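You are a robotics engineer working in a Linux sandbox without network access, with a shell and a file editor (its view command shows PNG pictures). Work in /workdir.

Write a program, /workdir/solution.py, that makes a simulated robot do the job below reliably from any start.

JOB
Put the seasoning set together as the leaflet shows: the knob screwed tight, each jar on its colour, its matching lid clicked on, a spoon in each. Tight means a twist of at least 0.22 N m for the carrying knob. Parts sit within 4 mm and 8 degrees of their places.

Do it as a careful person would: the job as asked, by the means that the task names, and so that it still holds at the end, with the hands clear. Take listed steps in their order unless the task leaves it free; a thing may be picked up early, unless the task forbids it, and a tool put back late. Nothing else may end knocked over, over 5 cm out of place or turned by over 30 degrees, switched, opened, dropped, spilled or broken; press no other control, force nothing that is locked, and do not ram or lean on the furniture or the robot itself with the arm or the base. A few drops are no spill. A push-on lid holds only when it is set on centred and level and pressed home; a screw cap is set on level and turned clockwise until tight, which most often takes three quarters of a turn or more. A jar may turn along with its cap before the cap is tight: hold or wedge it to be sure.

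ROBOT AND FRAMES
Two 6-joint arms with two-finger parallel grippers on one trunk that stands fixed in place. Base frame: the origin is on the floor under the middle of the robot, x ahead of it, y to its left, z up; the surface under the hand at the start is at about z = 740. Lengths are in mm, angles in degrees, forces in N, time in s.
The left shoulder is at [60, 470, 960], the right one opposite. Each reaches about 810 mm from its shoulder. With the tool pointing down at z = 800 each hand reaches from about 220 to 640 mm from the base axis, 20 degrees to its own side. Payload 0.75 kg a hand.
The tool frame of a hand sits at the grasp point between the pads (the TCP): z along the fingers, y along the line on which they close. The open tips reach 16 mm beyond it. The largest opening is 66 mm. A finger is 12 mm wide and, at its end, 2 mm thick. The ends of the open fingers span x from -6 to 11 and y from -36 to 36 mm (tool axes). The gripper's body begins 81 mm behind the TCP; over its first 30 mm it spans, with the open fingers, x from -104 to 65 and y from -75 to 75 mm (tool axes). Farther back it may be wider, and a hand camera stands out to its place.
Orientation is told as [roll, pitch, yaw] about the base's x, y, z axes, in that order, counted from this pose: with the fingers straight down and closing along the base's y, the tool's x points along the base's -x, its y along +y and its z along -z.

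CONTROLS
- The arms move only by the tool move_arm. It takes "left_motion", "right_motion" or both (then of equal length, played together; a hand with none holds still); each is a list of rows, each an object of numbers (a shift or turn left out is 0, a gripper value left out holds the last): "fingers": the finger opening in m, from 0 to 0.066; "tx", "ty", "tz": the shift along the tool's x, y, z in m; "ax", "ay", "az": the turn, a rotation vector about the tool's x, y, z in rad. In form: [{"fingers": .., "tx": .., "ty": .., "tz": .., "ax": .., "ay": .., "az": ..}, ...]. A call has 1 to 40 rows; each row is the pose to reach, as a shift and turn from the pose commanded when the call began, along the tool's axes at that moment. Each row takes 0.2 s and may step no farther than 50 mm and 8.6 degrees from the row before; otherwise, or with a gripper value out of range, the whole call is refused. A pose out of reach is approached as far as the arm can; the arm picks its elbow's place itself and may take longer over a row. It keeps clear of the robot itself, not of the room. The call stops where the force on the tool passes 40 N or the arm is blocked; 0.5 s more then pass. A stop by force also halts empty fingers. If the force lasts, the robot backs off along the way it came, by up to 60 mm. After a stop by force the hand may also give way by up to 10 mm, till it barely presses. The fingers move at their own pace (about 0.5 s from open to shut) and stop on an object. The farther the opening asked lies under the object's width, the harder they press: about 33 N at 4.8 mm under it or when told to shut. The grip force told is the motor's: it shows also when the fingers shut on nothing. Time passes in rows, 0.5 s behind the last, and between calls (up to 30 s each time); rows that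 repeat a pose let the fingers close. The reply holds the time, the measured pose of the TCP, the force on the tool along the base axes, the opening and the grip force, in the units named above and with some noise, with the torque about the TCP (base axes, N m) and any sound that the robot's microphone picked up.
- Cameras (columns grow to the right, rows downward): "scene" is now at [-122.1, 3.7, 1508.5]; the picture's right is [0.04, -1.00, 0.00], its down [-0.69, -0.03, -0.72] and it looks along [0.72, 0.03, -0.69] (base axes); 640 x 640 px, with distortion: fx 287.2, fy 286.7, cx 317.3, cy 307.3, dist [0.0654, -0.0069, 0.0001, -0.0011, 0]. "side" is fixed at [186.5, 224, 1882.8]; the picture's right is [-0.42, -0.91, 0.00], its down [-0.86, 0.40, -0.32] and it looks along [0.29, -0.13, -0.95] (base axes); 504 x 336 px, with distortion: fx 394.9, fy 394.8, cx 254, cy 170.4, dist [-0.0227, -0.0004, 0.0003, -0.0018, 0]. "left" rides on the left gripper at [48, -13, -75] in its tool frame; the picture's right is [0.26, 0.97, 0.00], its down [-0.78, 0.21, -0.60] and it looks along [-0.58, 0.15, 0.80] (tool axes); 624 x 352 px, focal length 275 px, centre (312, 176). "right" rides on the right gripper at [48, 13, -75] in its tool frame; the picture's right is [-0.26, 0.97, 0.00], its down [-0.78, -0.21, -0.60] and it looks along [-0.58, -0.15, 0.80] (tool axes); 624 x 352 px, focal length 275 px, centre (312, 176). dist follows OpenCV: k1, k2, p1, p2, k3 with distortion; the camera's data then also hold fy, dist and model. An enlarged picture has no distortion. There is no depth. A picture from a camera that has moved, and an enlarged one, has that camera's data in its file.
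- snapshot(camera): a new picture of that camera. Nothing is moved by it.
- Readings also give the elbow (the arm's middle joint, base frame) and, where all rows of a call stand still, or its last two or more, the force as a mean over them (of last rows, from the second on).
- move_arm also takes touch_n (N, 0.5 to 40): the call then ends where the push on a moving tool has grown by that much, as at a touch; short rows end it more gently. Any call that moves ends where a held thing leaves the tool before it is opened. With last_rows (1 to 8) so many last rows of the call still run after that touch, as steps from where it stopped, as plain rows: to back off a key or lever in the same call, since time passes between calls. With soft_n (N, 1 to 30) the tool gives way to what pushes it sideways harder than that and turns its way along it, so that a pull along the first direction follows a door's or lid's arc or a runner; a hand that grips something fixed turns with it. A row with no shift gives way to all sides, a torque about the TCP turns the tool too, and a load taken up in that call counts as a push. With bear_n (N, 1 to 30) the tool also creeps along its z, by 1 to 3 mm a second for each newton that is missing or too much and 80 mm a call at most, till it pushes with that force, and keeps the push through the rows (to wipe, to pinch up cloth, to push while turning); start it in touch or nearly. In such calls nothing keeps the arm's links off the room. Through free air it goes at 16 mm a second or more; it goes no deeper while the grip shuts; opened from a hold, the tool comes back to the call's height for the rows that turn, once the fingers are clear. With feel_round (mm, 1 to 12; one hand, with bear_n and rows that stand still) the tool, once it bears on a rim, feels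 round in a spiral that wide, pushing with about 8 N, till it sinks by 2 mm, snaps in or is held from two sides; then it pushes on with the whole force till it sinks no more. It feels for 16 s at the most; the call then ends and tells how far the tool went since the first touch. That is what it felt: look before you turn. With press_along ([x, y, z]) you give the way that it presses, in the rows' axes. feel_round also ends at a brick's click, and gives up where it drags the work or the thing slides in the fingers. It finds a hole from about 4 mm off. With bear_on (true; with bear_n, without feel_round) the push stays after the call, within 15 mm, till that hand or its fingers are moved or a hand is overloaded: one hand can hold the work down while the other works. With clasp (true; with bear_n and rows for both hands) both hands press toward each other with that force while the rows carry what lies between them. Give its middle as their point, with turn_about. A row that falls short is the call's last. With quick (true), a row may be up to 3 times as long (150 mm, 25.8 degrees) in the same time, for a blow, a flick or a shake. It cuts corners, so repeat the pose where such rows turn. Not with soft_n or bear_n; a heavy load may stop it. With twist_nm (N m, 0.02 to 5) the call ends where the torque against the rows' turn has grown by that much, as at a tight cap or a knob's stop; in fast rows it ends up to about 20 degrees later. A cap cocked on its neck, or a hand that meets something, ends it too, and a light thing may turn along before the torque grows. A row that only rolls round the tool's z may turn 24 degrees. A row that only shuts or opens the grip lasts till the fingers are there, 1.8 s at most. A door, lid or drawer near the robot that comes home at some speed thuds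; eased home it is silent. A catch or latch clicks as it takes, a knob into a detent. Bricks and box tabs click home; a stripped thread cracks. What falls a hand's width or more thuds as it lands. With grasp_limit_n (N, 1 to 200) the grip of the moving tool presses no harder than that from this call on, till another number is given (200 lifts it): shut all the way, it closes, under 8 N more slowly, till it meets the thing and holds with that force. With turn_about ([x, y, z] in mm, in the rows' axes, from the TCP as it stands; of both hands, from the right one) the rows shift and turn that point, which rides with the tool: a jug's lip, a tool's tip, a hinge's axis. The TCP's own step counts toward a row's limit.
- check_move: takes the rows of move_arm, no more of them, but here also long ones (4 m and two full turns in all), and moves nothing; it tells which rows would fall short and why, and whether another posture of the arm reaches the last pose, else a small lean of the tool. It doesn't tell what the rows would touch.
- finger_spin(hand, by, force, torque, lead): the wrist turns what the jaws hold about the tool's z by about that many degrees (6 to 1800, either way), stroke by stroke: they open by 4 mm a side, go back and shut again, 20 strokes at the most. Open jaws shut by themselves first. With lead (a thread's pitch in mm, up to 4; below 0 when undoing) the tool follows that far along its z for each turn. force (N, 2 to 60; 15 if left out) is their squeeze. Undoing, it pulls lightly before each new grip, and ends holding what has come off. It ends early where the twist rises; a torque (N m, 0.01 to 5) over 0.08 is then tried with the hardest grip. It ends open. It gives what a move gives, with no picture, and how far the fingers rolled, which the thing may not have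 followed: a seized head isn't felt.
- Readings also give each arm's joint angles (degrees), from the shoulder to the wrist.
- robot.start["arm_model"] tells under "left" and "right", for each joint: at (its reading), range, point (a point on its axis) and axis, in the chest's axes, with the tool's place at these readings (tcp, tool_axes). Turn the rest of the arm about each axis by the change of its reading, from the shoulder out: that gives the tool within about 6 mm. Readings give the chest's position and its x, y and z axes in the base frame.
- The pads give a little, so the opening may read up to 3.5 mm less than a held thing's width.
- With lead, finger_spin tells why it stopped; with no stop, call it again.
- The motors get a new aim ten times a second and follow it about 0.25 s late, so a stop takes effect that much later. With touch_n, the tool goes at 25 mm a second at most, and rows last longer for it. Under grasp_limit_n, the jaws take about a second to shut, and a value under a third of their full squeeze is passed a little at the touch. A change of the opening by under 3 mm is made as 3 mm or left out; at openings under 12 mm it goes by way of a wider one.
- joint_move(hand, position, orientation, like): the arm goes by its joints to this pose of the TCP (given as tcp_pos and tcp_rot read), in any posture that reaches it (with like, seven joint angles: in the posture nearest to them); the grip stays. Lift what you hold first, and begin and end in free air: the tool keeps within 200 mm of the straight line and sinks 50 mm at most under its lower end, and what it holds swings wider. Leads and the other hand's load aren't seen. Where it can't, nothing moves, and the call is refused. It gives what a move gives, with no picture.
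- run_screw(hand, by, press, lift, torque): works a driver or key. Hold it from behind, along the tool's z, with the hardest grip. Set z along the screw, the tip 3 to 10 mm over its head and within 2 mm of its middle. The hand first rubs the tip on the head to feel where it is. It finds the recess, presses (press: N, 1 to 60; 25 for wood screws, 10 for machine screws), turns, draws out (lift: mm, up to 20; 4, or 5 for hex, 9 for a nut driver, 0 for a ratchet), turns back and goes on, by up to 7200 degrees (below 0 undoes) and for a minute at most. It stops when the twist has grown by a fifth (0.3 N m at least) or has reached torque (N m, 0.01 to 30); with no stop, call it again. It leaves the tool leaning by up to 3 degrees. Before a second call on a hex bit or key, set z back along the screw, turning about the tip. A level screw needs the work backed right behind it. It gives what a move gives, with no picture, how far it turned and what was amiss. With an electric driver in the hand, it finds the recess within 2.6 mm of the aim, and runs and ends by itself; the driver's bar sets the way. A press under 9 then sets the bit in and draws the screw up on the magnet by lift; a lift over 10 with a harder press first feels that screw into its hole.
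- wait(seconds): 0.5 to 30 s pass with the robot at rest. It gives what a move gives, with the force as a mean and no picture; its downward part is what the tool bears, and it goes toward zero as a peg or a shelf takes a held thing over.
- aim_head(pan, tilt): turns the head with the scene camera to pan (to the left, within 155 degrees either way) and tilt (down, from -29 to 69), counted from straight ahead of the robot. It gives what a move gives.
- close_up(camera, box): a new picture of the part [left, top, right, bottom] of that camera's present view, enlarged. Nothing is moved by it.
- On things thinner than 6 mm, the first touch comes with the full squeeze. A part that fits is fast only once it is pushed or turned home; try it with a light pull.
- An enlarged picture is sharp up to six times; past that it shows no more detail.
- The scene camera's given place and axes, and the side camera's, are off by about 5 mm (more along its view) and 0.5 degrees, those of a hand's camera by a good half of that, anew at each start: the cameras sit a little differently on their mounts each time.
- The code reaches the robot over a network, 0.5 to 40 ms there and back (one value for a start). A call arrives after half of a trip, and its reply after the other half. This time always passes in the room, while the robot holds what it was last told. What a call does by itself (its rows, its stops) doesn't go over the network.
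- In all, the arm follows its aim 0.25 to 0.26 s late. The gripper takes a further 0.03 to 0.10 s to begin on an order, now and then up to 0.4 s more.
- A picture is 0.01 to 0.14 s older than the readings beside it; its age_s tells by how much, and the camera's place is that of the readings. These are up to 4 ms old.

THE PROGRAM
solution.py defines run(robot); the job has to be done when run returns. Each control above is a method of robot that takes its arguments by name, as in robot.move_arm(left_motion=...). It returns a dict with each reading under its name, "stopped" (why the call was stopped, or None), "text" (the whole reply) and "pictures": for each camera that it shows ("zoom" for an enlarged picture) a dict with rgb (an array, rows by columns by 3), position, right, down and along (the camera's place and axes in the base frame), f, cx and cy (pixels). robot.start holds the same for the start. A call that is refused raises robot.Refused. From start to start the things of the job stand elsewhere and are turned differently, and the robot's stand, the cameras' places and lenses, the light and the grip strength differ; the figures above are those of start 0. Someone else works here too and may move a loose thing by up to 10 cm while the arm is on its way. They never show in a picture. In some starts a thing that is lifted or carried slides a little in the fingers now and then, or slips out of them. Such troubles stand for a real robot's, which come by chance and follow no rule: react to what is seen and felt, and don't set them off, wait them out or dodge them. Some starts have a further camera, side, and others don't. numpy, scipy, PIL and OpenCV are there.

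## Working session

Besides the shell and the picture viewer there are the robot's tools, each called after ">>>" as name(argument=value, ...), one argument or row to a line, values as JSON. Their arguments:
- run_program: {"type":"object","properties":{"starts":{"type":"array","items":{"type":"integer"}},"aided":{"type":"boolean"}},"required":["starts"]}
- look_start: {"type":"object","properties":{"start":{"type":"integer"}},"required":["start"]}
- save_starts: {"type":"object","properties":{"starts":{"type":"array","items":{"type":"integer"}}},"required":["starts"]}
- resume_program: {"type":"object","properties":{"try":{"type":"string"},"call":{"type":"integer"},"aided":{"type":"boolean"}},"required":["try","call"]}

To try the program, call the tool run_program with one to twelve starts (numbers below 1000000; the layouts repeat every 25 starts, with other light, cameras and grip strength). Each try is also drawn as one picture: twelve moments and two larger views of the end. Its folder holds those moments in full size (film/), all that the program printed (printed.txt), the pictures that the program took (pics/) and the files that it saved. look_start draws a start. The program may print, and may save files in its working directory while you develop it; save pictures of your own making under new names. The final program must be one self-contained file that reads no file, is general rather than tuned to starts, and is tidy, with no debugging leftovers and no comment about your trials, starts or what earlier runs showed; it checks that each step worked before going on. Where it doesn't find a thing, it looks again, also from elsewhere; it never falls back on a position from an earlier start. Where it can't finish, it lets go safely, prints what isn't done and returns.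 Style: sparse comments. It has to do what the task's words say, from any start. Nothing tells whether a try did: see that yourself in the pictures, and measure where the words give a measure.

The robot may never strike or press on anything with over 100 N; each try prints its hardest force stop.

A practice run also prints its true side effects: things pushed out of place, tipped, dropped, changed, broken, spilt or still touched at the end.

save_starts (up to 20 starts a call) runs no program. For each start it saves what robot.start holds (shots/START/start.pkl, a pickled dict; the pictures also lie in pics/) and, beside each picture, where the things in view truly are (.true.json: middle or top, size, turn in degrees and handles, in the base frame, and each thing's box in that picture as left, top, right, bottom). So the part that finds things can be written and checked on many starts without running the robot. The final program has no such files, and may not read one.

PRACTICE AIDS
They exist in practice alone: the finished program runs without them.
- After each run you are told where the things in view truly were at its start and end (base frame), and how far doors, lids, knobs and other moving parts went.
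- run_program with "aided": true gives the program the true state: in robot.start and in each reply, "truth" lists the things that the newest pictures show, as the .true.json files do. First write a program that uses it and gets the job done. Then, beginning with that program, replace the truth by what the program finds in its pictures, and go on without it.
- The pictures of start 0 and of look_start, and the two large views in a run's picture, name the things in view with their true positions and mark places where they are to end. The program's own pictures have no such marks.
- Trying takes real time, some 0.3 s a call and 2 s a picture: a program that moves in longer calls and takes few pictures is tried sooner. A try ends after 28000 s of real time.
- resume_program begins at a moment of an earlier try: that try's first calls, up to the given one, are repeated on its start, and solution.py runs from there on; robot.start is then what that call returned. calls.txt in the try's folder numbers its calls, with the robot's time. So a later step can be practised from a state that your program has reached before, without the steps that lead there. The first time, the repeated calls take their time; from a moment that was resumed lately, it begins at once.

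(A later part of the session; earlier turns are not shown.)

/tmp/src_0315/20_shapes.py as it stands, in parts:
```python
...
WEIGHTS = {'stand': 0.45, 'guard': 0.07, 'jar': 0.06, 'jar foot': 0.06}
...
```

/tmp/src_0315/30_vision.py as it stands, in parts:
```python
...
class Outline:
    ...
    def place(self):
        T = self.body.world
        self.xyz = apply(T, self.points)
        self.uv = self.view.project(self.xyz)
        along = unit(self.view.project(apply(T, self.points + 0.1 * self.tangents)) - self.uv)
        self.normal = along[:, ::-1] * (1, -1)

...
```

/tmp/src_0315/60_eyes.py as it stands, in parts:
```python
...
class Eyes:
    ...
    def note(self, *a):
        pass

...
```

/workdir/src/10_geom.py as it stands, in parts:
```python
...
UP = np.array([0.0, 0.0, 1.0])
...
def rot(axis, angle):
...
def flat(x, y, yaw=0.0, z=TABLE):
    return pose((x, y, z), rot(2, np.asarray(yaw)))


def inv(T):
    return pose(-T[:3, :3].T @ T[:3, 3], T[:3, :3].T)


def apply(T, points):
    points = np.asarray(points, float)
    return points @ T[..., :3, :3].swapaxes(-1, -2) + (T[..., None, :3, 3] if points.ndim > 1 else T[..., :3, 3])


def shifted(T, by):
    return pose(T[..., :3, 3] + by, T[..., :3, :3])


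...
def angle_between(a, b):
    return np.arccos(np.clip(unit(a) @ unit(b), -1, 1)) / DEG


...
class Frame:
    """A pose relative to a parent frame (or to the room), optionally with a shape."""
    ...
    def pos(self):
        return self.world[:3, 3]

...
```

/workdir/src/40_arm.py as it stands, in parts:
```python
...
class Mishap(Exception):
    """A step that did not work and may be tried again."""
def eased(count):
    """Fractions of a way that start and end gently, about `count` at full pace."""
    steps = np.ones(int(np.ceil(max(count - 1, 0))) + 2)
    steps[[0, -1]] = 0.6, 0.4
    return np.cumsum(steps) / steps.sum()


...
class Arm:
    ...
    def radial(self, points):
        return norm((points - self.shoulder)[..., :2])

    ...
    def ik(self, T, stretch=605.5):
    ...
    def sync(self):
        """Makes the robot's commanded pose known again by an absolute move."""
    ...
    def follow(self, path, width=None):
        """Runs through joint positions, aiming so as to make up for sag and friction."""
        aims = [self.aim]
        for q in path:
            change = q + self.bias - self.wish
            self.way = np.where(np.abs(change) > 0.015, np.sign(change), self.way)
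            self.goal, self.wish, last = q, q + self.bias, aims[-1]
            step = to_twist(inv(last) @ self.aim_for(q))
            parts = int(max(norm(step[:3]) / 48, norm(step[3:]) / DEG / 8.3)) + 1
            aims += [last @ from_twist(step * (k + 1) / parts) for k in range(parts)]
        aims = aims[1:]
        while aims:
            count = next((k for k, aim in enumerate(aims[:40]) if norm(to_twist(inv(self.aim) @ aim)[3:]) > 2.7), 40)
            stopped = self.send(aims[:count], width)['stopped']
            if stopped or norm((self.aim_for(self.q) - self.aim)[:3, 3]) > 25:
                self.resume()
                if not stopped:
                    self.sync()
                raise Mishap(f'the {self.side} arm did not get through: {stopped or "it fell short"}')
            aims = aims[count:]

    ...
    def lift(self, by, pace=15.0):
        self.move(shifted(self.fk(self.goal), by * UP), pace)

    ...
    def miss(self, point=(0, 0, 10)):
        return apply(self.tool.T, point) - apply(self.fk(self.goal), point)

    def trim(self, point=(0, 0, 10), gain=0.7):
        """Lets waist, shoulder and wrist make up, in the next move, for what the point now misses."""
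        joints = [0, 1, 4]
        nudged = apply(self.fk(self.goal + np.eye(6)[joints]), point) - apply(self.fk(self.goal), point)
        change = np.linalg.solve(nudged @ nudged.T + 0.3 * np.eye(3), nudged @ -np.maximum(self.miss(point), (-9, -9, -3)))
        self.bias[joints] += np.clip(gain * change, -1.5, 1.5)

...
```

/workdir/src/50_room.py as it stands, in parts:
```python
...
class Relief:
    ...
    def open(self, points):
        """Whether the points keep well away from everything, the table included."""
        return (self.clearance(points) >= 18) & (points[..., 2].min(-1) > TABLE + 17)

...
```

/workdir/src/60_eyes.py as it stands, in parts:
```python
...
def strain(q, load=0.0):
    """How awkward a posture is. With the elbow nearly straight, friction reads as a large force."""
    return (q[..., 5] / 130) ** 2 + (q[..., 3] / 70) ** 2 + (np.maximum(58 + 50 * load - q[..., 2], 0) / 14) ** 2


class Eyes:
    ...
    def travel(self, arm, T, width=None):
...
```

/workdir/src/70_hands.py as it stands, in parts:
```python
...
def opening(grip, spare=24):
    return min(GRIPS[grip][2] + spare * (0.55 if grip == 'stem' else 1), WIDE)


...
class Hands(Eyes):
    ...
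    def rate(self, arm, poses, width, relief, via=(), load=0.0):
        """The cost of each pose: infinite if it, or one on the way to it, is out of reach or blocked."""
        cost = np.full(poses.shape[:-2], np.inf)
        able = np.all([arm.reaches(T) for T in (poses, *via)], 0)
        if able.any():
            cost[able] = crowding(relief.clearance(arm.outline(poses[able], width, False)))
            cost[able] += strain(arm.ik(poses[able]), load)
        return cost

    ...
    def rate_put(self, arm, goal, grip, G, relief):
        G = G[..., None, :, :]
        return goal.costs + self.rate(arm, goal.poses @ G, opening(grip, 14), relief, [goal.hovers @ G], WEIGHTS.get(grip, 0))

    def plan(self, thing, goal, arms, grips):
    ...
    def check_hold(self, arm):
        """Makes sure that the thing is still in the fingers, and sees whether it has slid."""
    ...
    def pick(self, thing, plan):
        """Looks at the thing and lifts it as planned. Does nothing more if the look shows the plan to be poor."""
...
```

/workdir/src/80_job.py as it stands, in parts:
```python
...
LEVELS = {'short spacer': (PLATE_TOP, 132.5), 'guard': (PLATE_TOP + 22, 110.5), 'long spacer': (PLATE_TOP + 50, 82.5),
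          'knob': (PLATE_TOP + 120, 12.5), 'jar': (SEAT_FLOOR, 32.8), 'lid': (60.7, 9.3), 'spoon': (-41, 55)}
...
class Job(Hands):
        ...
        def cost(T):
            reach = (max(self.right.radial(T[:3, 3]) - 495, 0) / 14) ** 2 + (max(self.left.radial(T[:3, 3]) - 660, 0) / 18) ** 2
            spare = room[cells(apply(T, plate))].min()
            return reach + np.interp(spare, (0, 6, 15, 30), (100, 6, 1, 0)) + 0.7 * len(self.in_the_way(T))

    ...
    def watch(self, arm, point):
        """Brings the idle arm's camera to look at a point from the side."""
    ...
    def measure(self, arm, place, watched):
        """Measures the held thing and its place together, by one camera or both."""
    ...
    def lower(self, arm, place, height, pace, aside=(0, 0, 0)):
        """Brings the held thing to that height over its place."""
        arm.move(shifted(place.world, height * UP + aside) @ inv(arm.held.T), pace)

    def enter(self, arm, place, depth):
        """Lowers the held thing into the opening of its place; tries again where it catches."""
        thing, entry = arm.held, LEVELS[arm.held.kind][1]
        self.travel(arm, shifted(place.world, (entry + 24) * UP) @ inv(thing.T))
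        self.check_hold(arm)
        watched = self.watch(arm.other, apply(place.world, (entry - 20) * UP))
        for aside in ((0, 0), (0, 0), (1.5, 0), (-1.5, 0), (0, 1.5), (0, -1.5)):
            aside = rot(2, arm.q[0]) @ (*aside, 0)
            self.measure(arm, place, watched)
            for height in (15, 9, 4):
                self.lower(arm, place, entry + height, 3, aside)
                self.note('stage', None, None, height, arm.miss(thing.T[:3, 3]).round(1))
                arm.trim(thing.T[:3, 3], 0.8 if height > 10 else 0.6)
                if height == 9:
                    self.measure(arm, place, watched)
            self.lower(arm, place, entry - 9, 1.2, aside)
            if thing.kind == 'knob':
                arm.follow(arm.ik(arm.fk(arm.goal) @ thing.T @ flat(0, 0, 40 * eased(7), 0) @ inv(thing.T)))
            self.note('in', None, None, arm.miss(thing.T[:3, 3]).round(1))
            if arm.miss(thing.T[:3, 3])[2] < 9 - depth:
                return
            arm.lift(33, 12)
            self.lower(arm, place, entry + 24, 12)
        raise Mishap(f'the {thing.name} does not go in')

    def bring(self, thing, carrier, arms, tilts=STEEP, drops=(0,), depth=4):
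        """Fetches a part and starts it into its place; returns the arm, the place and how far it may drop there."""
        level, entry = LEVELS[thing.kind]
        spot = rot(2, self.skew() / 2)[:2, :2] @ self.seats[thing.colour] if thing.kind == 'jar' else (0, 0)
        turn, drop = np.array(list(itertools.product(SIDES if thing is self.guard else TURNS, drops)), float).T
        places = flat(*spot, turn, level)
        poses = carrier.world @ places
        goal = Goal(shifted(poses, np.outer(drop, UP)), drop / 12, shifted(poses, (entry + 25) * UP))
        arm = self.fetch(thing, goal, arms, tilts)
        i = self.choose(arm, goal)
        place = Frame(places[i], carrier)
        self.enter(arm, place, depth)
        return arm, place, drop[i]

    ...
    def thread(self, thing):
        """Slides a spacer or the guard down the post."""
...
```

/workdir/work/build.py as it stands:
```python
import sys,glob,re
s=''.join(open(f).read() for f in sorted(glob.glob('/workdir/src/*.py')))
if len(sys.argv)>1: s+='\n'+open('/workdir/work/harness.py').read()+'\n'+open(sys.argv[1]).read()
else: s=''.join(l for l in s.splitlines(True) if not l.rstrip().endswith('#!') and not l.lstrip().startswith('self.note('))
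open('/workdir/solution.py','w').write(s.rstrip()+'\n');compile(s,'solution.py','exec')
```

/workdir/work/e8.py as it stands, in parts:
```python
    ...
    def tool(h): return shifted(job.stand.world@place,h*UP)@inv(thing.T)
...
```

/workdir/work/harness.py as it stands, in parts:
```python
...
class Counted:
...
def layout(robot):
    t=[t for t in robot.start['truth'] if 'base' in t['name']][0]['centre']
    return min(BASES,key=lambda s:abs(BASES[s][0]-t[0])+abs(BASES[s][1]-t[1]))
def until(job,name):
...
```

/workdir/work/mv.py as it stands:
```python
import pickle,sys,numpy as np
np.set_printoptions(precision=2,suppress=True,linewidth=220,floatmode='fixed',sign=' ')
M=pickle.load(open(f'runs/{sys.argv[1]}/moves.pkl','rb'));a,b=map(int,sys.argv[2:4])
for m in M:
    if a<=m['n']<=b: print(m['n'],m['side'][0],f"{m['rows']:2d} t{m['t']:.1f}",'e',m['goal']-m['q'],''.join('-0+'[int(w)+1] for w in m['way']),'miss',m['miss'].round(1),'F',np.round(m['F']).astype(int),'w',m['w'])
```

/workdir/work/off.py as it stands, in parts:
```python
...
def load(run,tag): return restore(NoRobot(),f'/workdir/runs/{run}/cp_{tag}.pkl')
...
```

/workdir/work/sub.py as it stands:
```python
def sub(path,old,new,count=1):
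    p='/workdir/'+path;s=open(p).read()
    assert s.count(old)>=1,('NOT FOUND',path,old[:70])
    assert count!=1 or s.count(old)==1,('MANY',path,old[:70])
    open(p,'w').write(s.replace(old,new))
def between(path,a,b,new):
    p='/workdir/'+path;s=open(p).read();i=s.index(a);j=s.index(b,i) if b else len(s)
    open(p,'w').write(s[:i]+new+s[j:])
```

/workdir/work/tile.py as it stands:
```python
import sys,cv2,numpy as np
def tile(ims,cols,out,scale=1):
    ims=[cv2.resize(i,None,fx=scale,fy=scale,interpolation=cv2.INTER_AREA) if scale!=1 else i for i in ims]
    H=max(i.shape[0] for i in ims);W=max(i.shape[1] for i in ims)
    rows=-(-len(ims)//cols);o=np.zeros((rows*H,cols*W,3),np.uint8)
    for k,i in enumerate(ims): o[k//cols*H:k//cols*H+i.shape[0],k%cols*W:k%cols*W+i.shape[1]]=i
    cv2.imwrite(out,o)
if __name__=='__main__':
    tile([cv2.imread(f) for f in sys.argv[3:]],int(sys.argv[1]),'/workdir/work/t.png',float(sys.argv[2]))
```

```bash
cd /workdir && grep -v "found\|calibrate" runs/031_start34/log.txt | cut -c1-170 | sed -n 1,125p; python3 work/mv.py 031_start34 205 222
```

```text
   true stand [ 629. -101.  100.] est [641.8 -98.6]
== finding_the_stand call 48 t=99.5 real=728 incalls=56
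[97] examine spoon 0.75 0.29 [733. 371. 749.] [ 0.59  0.79 -0.18]
[97] examine spoon 0.21 0.29 [733. 371. 749.] [ 0.59  0.79 -0.18]
[101] examine spoon 0.68 0.73 [734. 372. 752.] [ 0.59  0.78 -0.19]
[101] examine spoon 0.18 0.73 [734. 372. 752.] [ 0.59  0.78 -0.19]
== finding_the_parts call 144 t=347.9 real=908 incalls=183
[144] station [ 400. -100.] ['green lid', 'yellow jar', 'blue jar', 'long spacer']
[144] relocate green lid right lid 0.9
[146] sight green lid 0.79 [ 1.   1.8 -0.1]
[148] sight green lid 0.81 [ 0.1 -0.1 -0.2]
[151] gripped green lid 50.5 [-0.6  1.  -0.2]
[153] hold green lid 0.92 [-0.3 -0.1 -0.  -0.  -0.1 -0. ]
[155] hold green lid 0.93 [-0.1 -0.   0.1 -0.1  0.2  0. ]
[159] relocate yellow jar right jar 1.8
[161] sight yellow jar 0.72 [-0.3  2.1 -0.4]
[163] sight yellow jar 0.69 [-0.3 -0.3 -0.6]
[166] gripped yellow jar 50.5 [0.4 0.8 1.1]
[168] hold yellow jar 0.66 [ 0.3  0.1  1.1  0.1 -0.1  0. ]
[170] hold yellow jar 0.74 [ 0.1  0.1  0.   0.1 -0.1 -0. ]
[174] relocate blue jar right jar 1.8
[176] sight blue jar 0.74 [-1.3 -0.3  0.1]
[178] sight blue jar 0.72 [ 0.1 -0.  -0.3]
[181] gripped blue jar 50.8 [-0.1  0.2  1.1]
[183] hold blue jar 0.74 [ 0.3  0.3  1.3  0.2 -0.   0. ]
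[185] hold blue jar 0.74 [ 0. -0.  0. -0.  0. -0.]
[189] relocate long spacer right long spacer 1.2
[191] sight long spacer 0.83 [ 0.3  0.2 -0.7]
[193] sight long spacer 0.85 [ 0.1  0.1 -0.6]
[196] gripped long spacer 16.0 [0.1 1.  0.8]
[198] hold long spacer 0.96 [-0.9 -0.5  0.3 -0.4  1.   0. ]
[200] hold long spacer 0.93 [-0.   0.  -0.4 -0.2  0.5  0. ]
[204] fetch stand ('right', 4.9, array([ 0.66,  0.28, -0.69]))
[206] sight stand 0.89 [ 1.1 -0.7  0.2]
[208] sight stand 0.89 [-0.6  0.3 -0.2]
[211] gripped stand 7.1 [ 3.8 -0.1  3.9]
   true stand [ 631. -101.   99.] est [633.9 -98.8]
[213] hold stand 0.94 [-0.4 -0.2 -0.3 -0.  -0.  -0.3]
[214] STOP stopped in row 5 (right hand): the force on the tool passed its limit at 40 N (the readings are from after the stop); the commanded pose is now the measured on
** FAILED Mishap('the right arm did not get through: stopped in row 5 (right hand): the force on the tool passed its limit at 40 N (the readings are from after the stop);
** recover
== rec1 call 214 t=442.5 real=987 incalls=254
** FAILED Mishap('the right arm did not get through: it fell short')
** recover
== rec2 call 216 t=444.9 real=989 incalls=256
[217] STOP stopped in row 6 (right hand): the force on the tool passed its limit at 40 N (the readings are from after the stop); the commanded pose is now the measured on
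** FAILED Mishap('the right arm did not get through: stopped in row 6 (right hand): the force on the tool passed its limit at 40 N (the readings are from after the stop);
** recover
== rec3 call 217 t=446.7 real=991 incalls=257
   true stand [ 629. -184.   91.] est [ 636.4 -178.1]
[221] hold stand 0.95 [ 5.6  2.4 -0.5  1.3 -2.9 -0.3]
   true stand [ 627. -185.   90.] est [ 630.5 -182.4]
[235] station [ 400. -100.] []
[235] fetch stand ('right', 2.7, array([ 0.47,  0.36, -0.81]))
[237] sight stand 0.88 [ 0.1 -0.9  0.3]
[239] sight stand 0.87 [-0.5  0.8  0. ]
[242] gripped stand 7.4 [4.4 0.3 2.6]
[244] hold stand 0.92 [-0.3 -0.4  0.1 -0.2  0.1  0.1]
   true stand [ 398. -103.   93.] est [400.9 -96.9]
[246] hold stand 0.92 [-0.1 -0.   0.1 -0.1  0.2 -0. ]
== moving_the_stand call 250 t=492.8 real=1030 incalls=291
   true stand [ 398. -105.   93.] est [402.3 -99.2]
[250] fetch short spacer None
[250] relocate short spacer left short spacer 16.4
[254] sight short spacer 0.69 [-3.   2.2 -0.5]
[257] sight short spacer 0.74 [ 0.2  0.1 -0.6]
[260] gripped short spacer 16.4 [-0.2  1.5  0.9]
[262] hold short spacer 0.77 [-1.1  0.  -0.1  0.   0.1 -0. ]
[264] hold short spacer 0.88 [-0.3 -0.1 -0.1 -0.1  0.4 -0. ]
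[268] fetch short spacer ('right', 4.2, array([-0.33, -0.09, -0.94]))
[272] sight short spacer 0.74 [ 1.4  4.3 -0.3]
[274] sight short spacer 0.65 [ 0.1  0.5 -0.5]
[277] gripped short spacer 16.8 [0.2 0.9 1.4]
[279] hold short spacer 0.89 [ 0.2  0.2 -1.4  0.7 -2.2 -0. ]
[281] hold short spacer 0.91 [-0.3  0.  -0.7  0.4 -1.  -0. ]
[284] measure short spacer 0.89 0.88 [-0.3  1.6  0.5  0.  -0.1 -0.2]
[284] measure short spacer 0.85 0.7 [-0.3  1.6  0.5  0.  -0.1 -0.2]
[285] stage 15 [ 0.3 -0.2  1.4]
[286] stage 9 [0.3 0.1 1.2]
[288] measure short spacer 0.85 0.86 [0.1 0.1 0.5 0.2 0.2 0.1]
[288] measure short spacer 0.87 0.69 [0.1 0.1 0.5 0.2 0.2 0.1]
[289] stage 4 [-0.1 -0.5 -0.9]
[290] in [0.  0.7 0.4]
[292] down 12.0 [-0.2  0.9  4.8]
[296] inspect short spacer 0.89 0.55 0.55 [-1.1  0.4 -2.2  0.8 -0.8 -0. ]
== short_spacer call 296 t=573.4 real=1090 incalls=348
[296] fetch guard ('left', 2.8, array([ 0.18, -0.43, -0.88]))
[300] sight guard 0.93 [ 0.4 -1.4  0.1]
[302] sight guard 0.94 [-0.3 -0.4 -0.2]
[305] gripped guard 19.6 [-0.7  1.   1.1]
[307] hold guard 0.91 [-0.8  1.7 -0.4 -0.3  0.1  0.1]
[309] hold guard 0.85 [-0.1  0.   0.   0.1  0.   0.1]
[312] measure guard 0.5 0.89 [-3.7  1.4 -1.9  0.3  0.4 -0.5]
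[312] measure guard 0.9 0.89 0.85 [-3.7  1.4 -1.9  0.3  0.4 -0.5]
[313] stage 15 [-0.3  0.1  2.8]
[314] stage 9 [0.8 0.6 0.2]
[316] measure guard 0.43 0.88 [ 0.8 -0.7 -2.1  0.1  0.2 -0. ]
[316] measure guard 0.89 0.83 0.89 [ 0.8 -0.7 -2.1  0.1  0.2 -0. ]
[317] stage 4 [-1.8 -0.1 -4.7]
[318] in [ 1.6 -0.8  9. ]
[322] measure guard 0.44 0.85 [ 0.8 -0.4 -2.3  0.1  0.3  0. ]
[322] measure guard 0.89 0.67 0.85 [ 0.8 -0.4 -2.3  0.1  0.3  0. ]
[323] stage 15 [ 1.2  0.5 10.3]
[324] stage 9 [-1.3 -0.2  0.8]
[326] measure guard 0.54 0.88 [ 0.9 -0.3 -2.4  0.3  0.3 -0.1]
[326] measure guard 0.88 0.79 0.87 [ 0.9 -0.3 -2.4  0.3  0.3 -0.1]
[327] stage 4 [ 0.6 -0.2  0.2]
[328] in [-0.1 -2.7  9.4]
[332] measure guard 0.57 0.86 [ 0.7 -0.6 -2.   0.2  0.3  0.1]
[332] measure guard 0.88 0.92 0.86 [ 0.7 -0.6 -2.   0.2  0.3  0.1]
[333] stage 15 [-0.6 -1.  -6.2]
[334] stage 9 [ 1.3  0.9 -8.8]
[336] measure guard 0.45 0.86 [ 0.7 -0.7 -2.   0.2  0.2 -0.1]
[336] measure guard 0.87 0.67 0.87 [ 0.7 -0.7 -2.   0.2  0.2 -0.1]
[337] stage 4 [ 1.5  0.4 -4. ]
[338] in [ 1.3 -1.4  9.1]
[342] measure guard 0.64 0.89 [ 0.6 -0.3 -2.1  0.2  0.3  0. ]
[342] measure guard 0.89 0.92 0.85 [ 0.6 -0.3 -2.1  0.2  0.3  0. ]
[343] stage 15 [-1.9  0.8 -7.8]
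[344] stage 9 [ 0.8  0.3 -4.5]
[346] measure guard 0.5 0.86 [ 0.9 -0.8 -2.4  0.1  0.2 -0.1]
[346] measure guard 0.89 0.85 0.89 [ 0.9 -0.8 -2.4  0.1  0.2 -0.1]
[347] stage 4 [-0.1 -0.9 -2.2]
[348] in [ 1.  -1.4  8.7]
[352] measure guard 0.38 0.87 [ 0.5 -0.4 -2.   0.3  0.3  0.1]
205 r 12 t432.8 e [-0.07  0.45 -0.29 -0.30  0.18  0.25] ++--++ miss [-1.30  1.10  2.80] F [-10 -11  -1] w 65.8
207 r  7 t435.2 e [-0.00 -0.17 -0.10  0.54  0.04 -0.62] --++-- miss [-0.20 -0.80 -2.60] F [11  8 -3] w 31.8
209 r  4 t437.1 e [ 0.06  0.66 -0.38 -0.66  0.14  0.79] -+-++- miss [-0.20  0.00  5.40] F [-11  -9   2] w 31.8
210 r  1 t438.2 e [ 0.11  0.65 -0.31 -0.73  0.01  0.98] -+-++- miss [ 0.00 -0.40  5.40] F [-10  -7   2] w 7.1
211 r  1 t439.1 e [ 0.11  0.65 -0.31 -0.73  0.01  0.98] -+-++- miss [ 0.00 -0.40  5.40] F [-11  -8   2] w 7.1
212 r  3 t440.4 e [ 0.10 -0.30 -0.11  0.42  0.70 -0.22] ---++- miss [ 1.50 -0.80 -2.60] F [  3   1 -11] w 7.1
214 r 40 t442.5 e [ 0.00  0.00  0.00  0.00  0.00  0.00] -+++-- miss [ 0.00  0.00  0.00] F [ 2  2  0] w 7.1
215 r  3 t443.9 e [-0.03 -3.37 -0.23 -0.69  0.29  0.71] ---++- miss [ -3.30   0.10 -41.00] F [ 20  15 -18] w 7.1
217 r 15 t446.7 e [ 0.00  0.00  0.00  0.00  0.00  0.00] -++--+ miss [ 0.00  0.00  0.00] F [-11 -10  -5] w 7.1
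218 r  3 t448.1 e [-0.40 -0.74  0.56 -0.72 -0.25  0.99] ---++- miss [-2.90  6.00 -5.20] F [  3   3 -10] w 7.1
220 r 12 t452.1 e [-0.02  0.79  0.16 -0.88  0.08  0.82] -++--+ miss [  1.30   1.90  10.00] F [ 1  1 -1] w 7.1
222 r  4 t453.9 e [-0.04  0.66  0.15  0.05  0.39  0.27] -+-++- miss [ 2.30  2.00  9.30] F [-12  -6   3] w 7.1
```

```bash
cd /workdir && python3 - <<'E'
import pickle,numpy as np
np.set_printoptions(precision=1,suppress=True,linewidth=200)
for m in pickle.load(open('runs/031_start34/moves.pkl','rb')):
    if 209<=m['n']<=224 or 243<=m['n']<=249: print(m['n'],m['t'],m['rows'],m['goal'],m['q'],m['F'],m['M'])
E
sed -n 212,222p runs/031_start34/calls.txt; grep STOP runs/031_start34/log.txt | cut -c1-330 | head -4; python3 work/tile.py 2 1 runs/031_start34/n0213*.jpg runs/031_start34/n0221*.jpg runs/031_start34/n0316*.jpg
```

```text
209 437.1 4 [33.6 49.1 65.  -4.9 20.   5.8] [33.5 48.5 65.3 -4.3 19.9  5. ] [-11.3, -8.7, 2.1] [0.08, -0.23, 0.03]
210 438.2 1 [33.6 49.1 65.  -4.9 20.   5.8] [33.5 48.5 65.3 -4.2 20.   4.8] [-10.4, -6.8, 1.8] [0.17, -0.2, 0.08]
211 439.1 1 [33.6 49.1 65.  -4.9 20.   5.8] [33.5 48.5 65.3 -4.2 20.   4.8] [-10.7, -8.4, 2.2] [0.12, -0.21, 0.09]
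212 440.4 3 [33.6 46.9 64.2 -4.3 23.   5.1] [33.5 47.2 64.3 -4.7 22.3  5.4] [3.3, 1.2, -11.0] [0.13, -0.22, 0.04]
214 442.5 40 [33.4 47.  60.5 -3.  30.6  3.4] [33.4 47.  60.5 -3.  30.6  3.4] [1.9, 1.5, -0.2] [-0.13, 0.12, 0.0]
215 443.9 3 [33.4 43.8 55.9 -2.4 38.4  2.8] [33.4 47.1 56.2 -1.7 38.1  2.1] [20.3, 15.1, -17.8] [0.11, -0.25, 0.06]
217 446.7 15 [33.1 47.  53.8 -2.4 42.9  2.8] [33.1 47.  53.8 -2.4 42.9  2.8] [-11.1, -9.5, -4.7] [0.07, -0.2, 0.02]
218 448.1 3 [33.1 45.6 50.1 -2.2 47.9  2.5] [33.5 46.4 49.5 -1.4 48.1  1.5] [2.6, 2.6, -9.7] [0.02, -0.33, -0.01]
220 452.1 12 [ 27.9  37.7  81.4 -14.   15.3  17. ] [ 27.9  37.   81.2 -13.1  15.2  16.2] [1.3, 0.6, -0.9] [-0.2, 0.2, 0.0]
222 453.9 4 [ 27.7  40.7  79.2 -10.6  17.6  13.6] [ 27.8  40.   79.  -10.7  17.2  13.3] [-12.3, -6.2, 2.8] [0.03, -0.26, 0.08]
223 454.8 1 [ 27.8  40.   79.  -10.7  17.2  13.3] [ 27.8  40.   79.  -10.7  17.2  13.3] [-1.2, -1.5, 0.6] [0.12, -0.22, 0.11]
224 455.9 1 [ 27.8  40.   79.  -10.7  17.2  13.3] [ 27.8  40.   79.  -10.5  17.4  13.1] [0.1, -0.4, -0.8] [0.12, -0.25, 0.12]
243 481.8 3 [ 24.7  41.7  69.3  12.5  34.2 -20.9] [ 24.9  41.9  69.4  12.3  33.5 -20.4] [3.4, 2.1, -11.0] [0.14, -0.26, -0.02]
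245 487.2 21 [ 49.6  19.1 109.6 -20.5  16.5  27.7] [ 49.6  18.8 109.2 -19.9  16.7  27.1] [-0.5, 1.1, -0.5] [-0.2, -0.01, -0.05]
247 489.3 5 [ 49.6  22.1 110.7 -27.2  12.7  34.6] [ 49.6  21.9 110.6 -28.3  12.6  35.6] [0.8, 2.6, 1.1] [-0.28, 0.01, -0.12]
248 490.4 1 [ 49.6  21.9 110.6 -28.3  12.6  35.6] [ 49.7  21.9 110.6 -29.   12.7  36.7] [0.8, 2.1, -1.3] [0.26, 0.01, 0.09]
249 491.5 1 [ 49.6  21.9 110.6 -28.3  12.6  35.6] [ 49.6  21.9 110.6 -28.7  12.9  36.2] [1.6, 0.9, -0.1] [0.11, 0.03, 0.0]
212 440.4 s move_arm
213 440.6 s snapshot
214 442.5 s move_arm
215 443.9 s move_arm
216 444.9 s joint_move
217 446.7 s move_arm
218 448.1 s move_arm
219 449.0 s joint_move
220 452.1 s move_arm
221 452.3 s snapshot
222 453.9 s move_arm
[214] STOP stopped in row 5 (right hand): the force on the tool passed its limit at 40 N (the readings are from after the stop); the commanded pose is now the measured one
[217] STOP stopped in row 6 (right hand): the force on the tool passed its limit at 40 N (the readings are from after the stop); the commanded pose is now the measured one
[596] STOP stopped in row 30 (right hand): the torque grew by the amount asked; the commanded pose is now the measured one
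```

View /workdir/work/t.png

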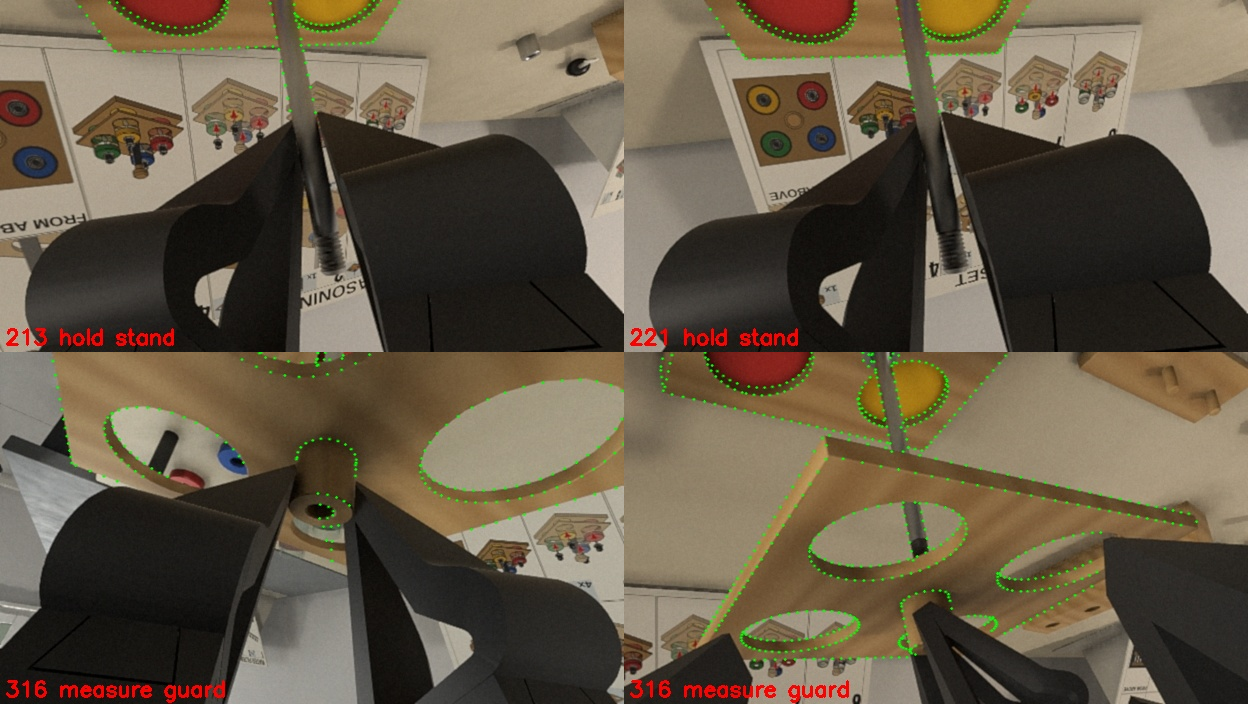

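```bash
cd /workdir && python3 - <<'E'
import pickle,numpy as np
np.set_printoptions(precision=2,suppress=True,linewidth=200,floatmode='fixed',sign=' ')
for m in pickle.load(open('runs/031_start34/moves.pkl','rb')):
    if 308<=m['n']<=350 and m['side']=='left': print(m['n'],f"{m['rows']:2d}",'g',m['goal'][[1,2,4]],'e',m['goal']-m['q'],'b',m['bias'][[0,1,4]],''.join('-0+'[int(w)+1] for w in m['way']),m['miss'].round(1),np.round(m['F']).astype(int))
E
grep -h -B7 "\] in " runs/031_start28/log.txt | grep -A7 "measure guard" | grep "stage\|in " | head; grep -v "found\|calibrate" runs/031_start34/log.txt | cut -c1-170 | awk '/rec4/,/== guard/' | grep "stage\|in \|fetch\|down"
```

```text
308 15 g [ 52.13  33.60  66.63] e [ 0.19 -0.28  1.03  0.11 -0.65 -0.25] b [ 0.00  0.00  0.00] -+-++- [-1.90 -1.80  2.70] [-4  7 -1]
313  4 g [ 52.78  33.84  65.23] e [-0.02  0.42 -0.34  0.12  0.13 -0.16] b [ 0.00  0.00  0.00] ++++-- [-0.30  0.20  2.80] [-1  2  2]
314  4 g [ 52.64  35.25  63.96] e [-0.12  0.07 -0.10  0.13  0.04 -0.21] b [ 0.01  0.20 -0.11] +-++-+ [ 0.80  0.60  0.20] [ 12 -17   1]
317  3 g [ 52.50  36.45  62.96] e [ 0.19 -0.09 -0.62 -0.16  0.41  0.07] b [-0.04  0.21 -0.13] --+--+ [-1.80 -0.30 -4.70] [ 13 -21   1]
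318 12 g [ 52.51  38.90  60.49] e [-0.13  0.69  0.12  0.17  0.05 -0.30] b [ 0.04  0.07 -0.23] +-+--+ [ 1.40 -0.40  9.00] [ 10 -17   6]
319  4 g [ 53.04  31.57  67.28] e [-0.12  1.28 -2.09 -0.22  1.31  0.09] b [ 0.04  0.07 -0.23] ++-++- [ 1.30  2.10  2.70] [-11  18  -4]
320  2 g [ 53.04  31.57  67.28] e [-0.12  1.28 -2.04 -0.22  1.26  0.10] b [ 0.04  0.07 -0.23] ++-++- [ 1.30  2.10  2.90] [-11  16  -4]
323  4 g [ 52.74  33.84  65.29] e [-0.18  1.05 -0.29  0.24  0.06 -0.42] b [ 0.04  0.07 -0.23] +-+--+ [  1.00   0.90  10.30] [ 4 -7  0]
324  3 g [ 52.60  35.26  64.02] e [ 0.12  0.80 -1.49 -0.04  1.05 -0.09] b [-0.05  0.80 -0.39] --+--+ [-1.40 -0.00  0.80] [  6 -10   2]
327  3 g [ 52.54  36.31  63.00] e [ 0.02  0.52 -1.11 -0.18  1.05  0.28] b [ 0.01  0.86 -0.49] +-+--- [ 0.40  0.00  0.20] [  6 -10   2]
328 12 g [ 52.55  38.77  60.53] e [ 0.15  0.37  0.81 -0.08 -0.32  0.29] b [-0.01  0.86 -0.42] --+--- [-0.30 -2.30  9.40] [ 3 -4  4]
329  4 g [ 53.11  31.39  67.34] e [ 0.09 -0.25 -0.57 -0.19  0.58  0.25] b [-0.01  0.86 -0.42] -+-++- [-0.30 -0.40 -5.90] [-10  17  -4]
330  2 g [ 53.11  31.39  67.34] e [ 0.09 -0.16 -0.74 -0.18  0.75  0.23] b [-0.01  0.86 -0.42] -+-++- [-0.20 -0.50 -5.70] [-10  18  -4]
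333  5 g [ 53.42  32.62  65.78] e [ 0.14 -0.26 -0.65 -0.14  0.81 -0.14] b [-0.01  0.86 -0.42] -+++-+ [-0.60 -1.10 -6.20] [ 1 -2  3]
334  4 g [ 53.24  34.10  64.48] e [-0.07 -0.49 -0.62 -0.18  0.71 -0.08] b [ 0.06  0.63 -0.25] +-++-+ [ 1.30  0.60 -8.80] [ 14 -23   1]
337  3 g [ 53.15  35.22  63.50] e [-0.07 -0.21 -0.34 -0.17  0.52  0.23] b [-0.02  0.47 -0.21] +-+--+ [ 1.40  0.40 -4.00] [ 14 -20   3]
338 12 g [ 53.11  37.77  60.99] e [-0.01  0.66  0.18 -0.08  0.10 -0.05] b [-0.09  0.30 -0.09] --+--+ [ 1.00 -1.00  9.10] [ 12 -16   8]
339  4 g [ 53.85  30.05  67.97] e [ 0.12  0.87 -1.81 -0.05  1.20  0.19] b [-0.09  0.30 -0.09] -+-++- [-1.40 -0.00 -0.30] [-11  19  -5]
340  2 g [ 53.01  31.66  67.19] e [ 0.17 -0.37  0.22 -0.22 -0.30 -0.06] b [-0.09  0.30 -0.09] --++-+ [-1.40 -0.30 -3.40] [ 12 -19   1]
343  5 g [ 51.96  35.41  64.42] e [ 0.16 -0.30 -0.69 -0.18  0.26  0.04] b [-0.09  0.30 -0.09] --++-+ [-1.80  0.50 -7.80] [ 14 -23   1]
344  4 g [ 51.87  36.74  63.19] e [-0.02 -0.26 -0.30 -0.14  0.42 -0.35] b [-0.01  0.14 -0.42] +-++-+ [ 0.70  0.20 -4.50] [ 12 -22   0]
347  3 g [ 51.80  37.74  62.34] e [ 0.14 -0.22 -0.01 -0.29  0.28 -0.14] b [-0.06 -0.03 -0.34] --+--+ [-0.30 -1.00 -2.20] [ 12 -20   0]
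348 12 g [ 51.87  40.09  59.92] e [-0.10  0.67  0.09  0.35  0.14 -0.45] b [-0.03 -0.16 -0.18] +-+--+ [ 0.80 -1.00  8.70] [ 10 -15   3]
349  4 g [ 52.21  33.13  66.53] e [-0.12  0.39  0.09 -0.14  0.08 -0.01] b [-0.03 -0.16 -0.18] ++-++- [ 1.90  0.50  5.20] [-12  18  -4]
350  2 g [ 52.99  31.64  67.24] e [-0.11  0.66 -0.42 -0.15  0.31  0.01] b [-0.03 -0.16 -0.18] ++-++- [ 1.60  0.90  5.30] [-11  18  -4]
[197] stage 15 [ 0.7 -0.3  5.1]
[198] stage 9 [ 0.6 -0.8  6.5]
[201] stage 4 [-0.8  0.8  3.5]
[202] in [ 2.4 -3.7  6.7]
[207] stage 15 [  0.6  -0.  -14.8]
[208] stage 9 [  0.5   0.9 -12. ]
[211] stage 4 [ 0.5  0.7 -8.4]
[212] in [ 1.2  0.4 -0.7]
[235] stage 15 [0.3 0.1 0. ]
[236] stage 9 [-0.5  0.3 -0.5]
[387] fetch guard ('left', 3.1, array([ 0.18, -0.43, -0.88]))
[402] stage 15 [-0.6  0.8  4. ]
[403] stage 9 [ 0.3 -0.3  1.8]
[406] stage 4 [ 0.6 -0.1 -5.4]
[407] in [ 1.1 -1.2  7.8]
[412] stage 15 [-0.9 -0.4  4.1]
[413] stage 9 [-0.2 -0.2  3.2]
[416] stage 4 [-0.  -0.  -4.2]
[417] in [ 1.5 -2.   8.8]
[422] stage 15 [ 1.5  1.3 -2.6]
[423] stage 9 [-1.4 -0.7  1.2]
[426] stage 4 [-0.1 -0.5 -2.1]
[427] in [ 1.9 -0.7  8.9]
[432] stage 15 [ 0.6  1.1 -7.5]
[433] stage 9 [-1.8 -0.4 -5.4]
[436] stage 4 [ 1.  -0.1 -2.7]
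[437] in [-1.2 -0.9 -1.2]
[439] down 0.0 [-1.4 -1.4  1.4]
```

```bash
cd /workdir && python3 - <<'E'
import sys,re; sys.path.insert(0,'/workdir/work')
from sub import *
sub('src/40_arm.py',"""                if not stopped:
                    self.sync()
""","""                self.sync()
""")
sub('src/70_hands.py',"""            cost[able] += strain(arm.ik(poses[able]), load)
""","""            cost[able] += sum(strain(arm.ik(T[able]), load) for T in (poses, *via)) / 1.5
""")
sub('src/70_hands.py',"""        return goal.costs + self.rate(arm, goal.poses @ G, opening(grip, 14), relief, [goal.hovers @ G], WEIGHTS.get(grip, 0))
""","""        cost = self.rate(arm, goal.poses @ G, opening(grip, 14), relief, [goal.hovers @ G], WEIGHTS.get(grip, 0))
        return goal.costs + cost + (np.maximum(62 - arm.ik(goal.hovers @ G)[..., 2], 0) / 8) ** 2
""")
J='src/80_job.py'
between(J,"    def enter(","    def bring(",'''    def work_in(self, arm, place, height, play):
        """Moves a thing that rests on a rim about, till it is within that play of its height; tells whether it is."""
        thing = arm.held
        aim = shifted(place.world, height * UP) @ inv(thing.T)
        if thing.kind == 'knob':
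            paths = [aim @ thing.T @ flat(0, 0, 40 * eased(7), 0) @ inv(thing.T)]
        else:
            paths = [shifted(aim, rot(2, np.arange(k, k + 180, 22.5)) @ (1.2 + k / 240, 0, 0)) for k in range(0, 900, 180)]
        for k, path in enumerate(paths):
            if arm.miss(thing.T[:3, 3])[2] < play and (k or thing.kind != 'knob'):
                break
            arm.follow(arm.ik(path))
            self.note('work', None, None, arm.miss(thing.T[:3, 3]).round(1))
        return arm.miss(thing.T[:3, 3])[2] < play

    def enter(self, arm, place, depth):
        """Lowers the held thing into the opening of its place; tries again where it catches."""
        thing, entry = arm.held, LEVELS[arm.held.kind][1]
        self.travel(arm, shifted(place.world, (entry + 28) * UP) @ inv(thing.T))
        self.check_hold(arm)
        watched = self.watch(arm.other, apply(place.world, (entry - 20) * UP))
        for aside in ((0, 0), (0, 0), (1.5, 0), (-1.5, 0), (0, 1.5), (0, -1.5)):
            aside = rot(2, arm.q[0]) @ (*aside, 0)
            self.measure(arm, place, watched)
            for height in (16, 10, 5):
                self.lower(arm, place, entry + height, 3, aside)
                self.note('stage', None, None, height, arm.miss(thing.T[:3, 3]).round(1))
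                arm.trim(thing.T[:3, 3], 0.8 if height > 10 else 0.6)
                if height == 10:
                    self.measure(arm, place, watched)
            self.lower(arm, place, entry - 9, 1.2, aside)
            self.note('in', None, None, arm.miss(thing.T[:3, 3]).round(1))
            if self.work_in(arm, Frame(shifted(place.world, aside)), entry - 9, 9 - depth):
                return
            arm.lift(37, 12)
        raise Mishap(f'the {thing.name} does not go in')

''')
open('/workdir/work/e14.py','w').write('''
def guard_trials(job):
    until(job,'guard');guard=job.guard
    def enter(self,arm,place,depth):
        thing, entry = arm.held, LEVELS[arm.held.kind][1]
        self.travel(arm, shifted(place.world, (entry + 28) * UP) @ inv(thing.T))
        self.check_hold(arm)
        watched = self.watch(arm.other, apply(place.world, (entry - 20) * UP))
        print(arm.side,arm.q.round(),round(angle_between(-arm.tool.axis,UP)),round(arm.radial(place.pos)))
        for a in ((0,0),(0,0),(0,0),(2.5,0),(-2.5,0),(0,2.5),(0,-2.5),(0,0),(4,0),(0,4)):
            aside = rot(2, arm.q[0]) @ (*a, 0);loc=lambda:(rot(2,-arm.q[0])@arm.miss(thing.T[:3,3])).round(1)
            self.measure(arm, place, watched);s0=self.stand.pos.copy();ms=[]
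            for height in (16, 10, 5):
                self.lower(arm, place, entry + height, 3, aside);ms.append(loc())
                arm.trim(thing.T[:3, 3], 0.8 if height > 10 else 0.6)
                if height == 10: self.measure(arm, place, watched)
            self.lower(arm, place, entry - 9, 1.2, aside);ms.append(loc());n=self.robot.n
            ok=self.work_in(arm, Frame(shifted(place.world, aside)), entry - 9, 9 - depth);n=self.robot.n-n
            ms.append(loc());self.measure(arm,place,watched)
            print(a,*ms,n,ok,(thing.pos-place.pos)[2].round()-entry,(self.stand.pos-s0)[:2].round(1))
            arm.lift(37, 12)
        raise KeyError
    Job.enter=enter
    job.thread(guard)
def stall(job):
    until(job,'moving the stand')
    plan=job.plan(job.stand,None,[job.right],{'stand':(46,)});job.pick(job.stand,plan);arm=job.right
    show=lambda:print(arm.goal[[1,2,4]].round(1),(arm.goal-arm.q)[[1,2,4]].round(1),arm.miss().round(),job.robot.last['right_ft_force'])
    show()
    try:
        for k in range(6): arm.lift(15,4);show()
        for k in range(2): job.robot.wait(seconds=2);arm.follow([arm.goal]);show()
        arm.lift(-90,10);show()
        arm.lift(90,12);show()
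        arm.lift(-90,10);show()
        arm.lift(90,30);show()
    except Mishap as m: print(m);show()
def experiment(robot):
    job=Job(Counted(robot))
    (stall if layout(robot)==9 else guard_trials)(job)
''')
E
python3 work/build.py work/e14.py
```

```text
(no output)
```

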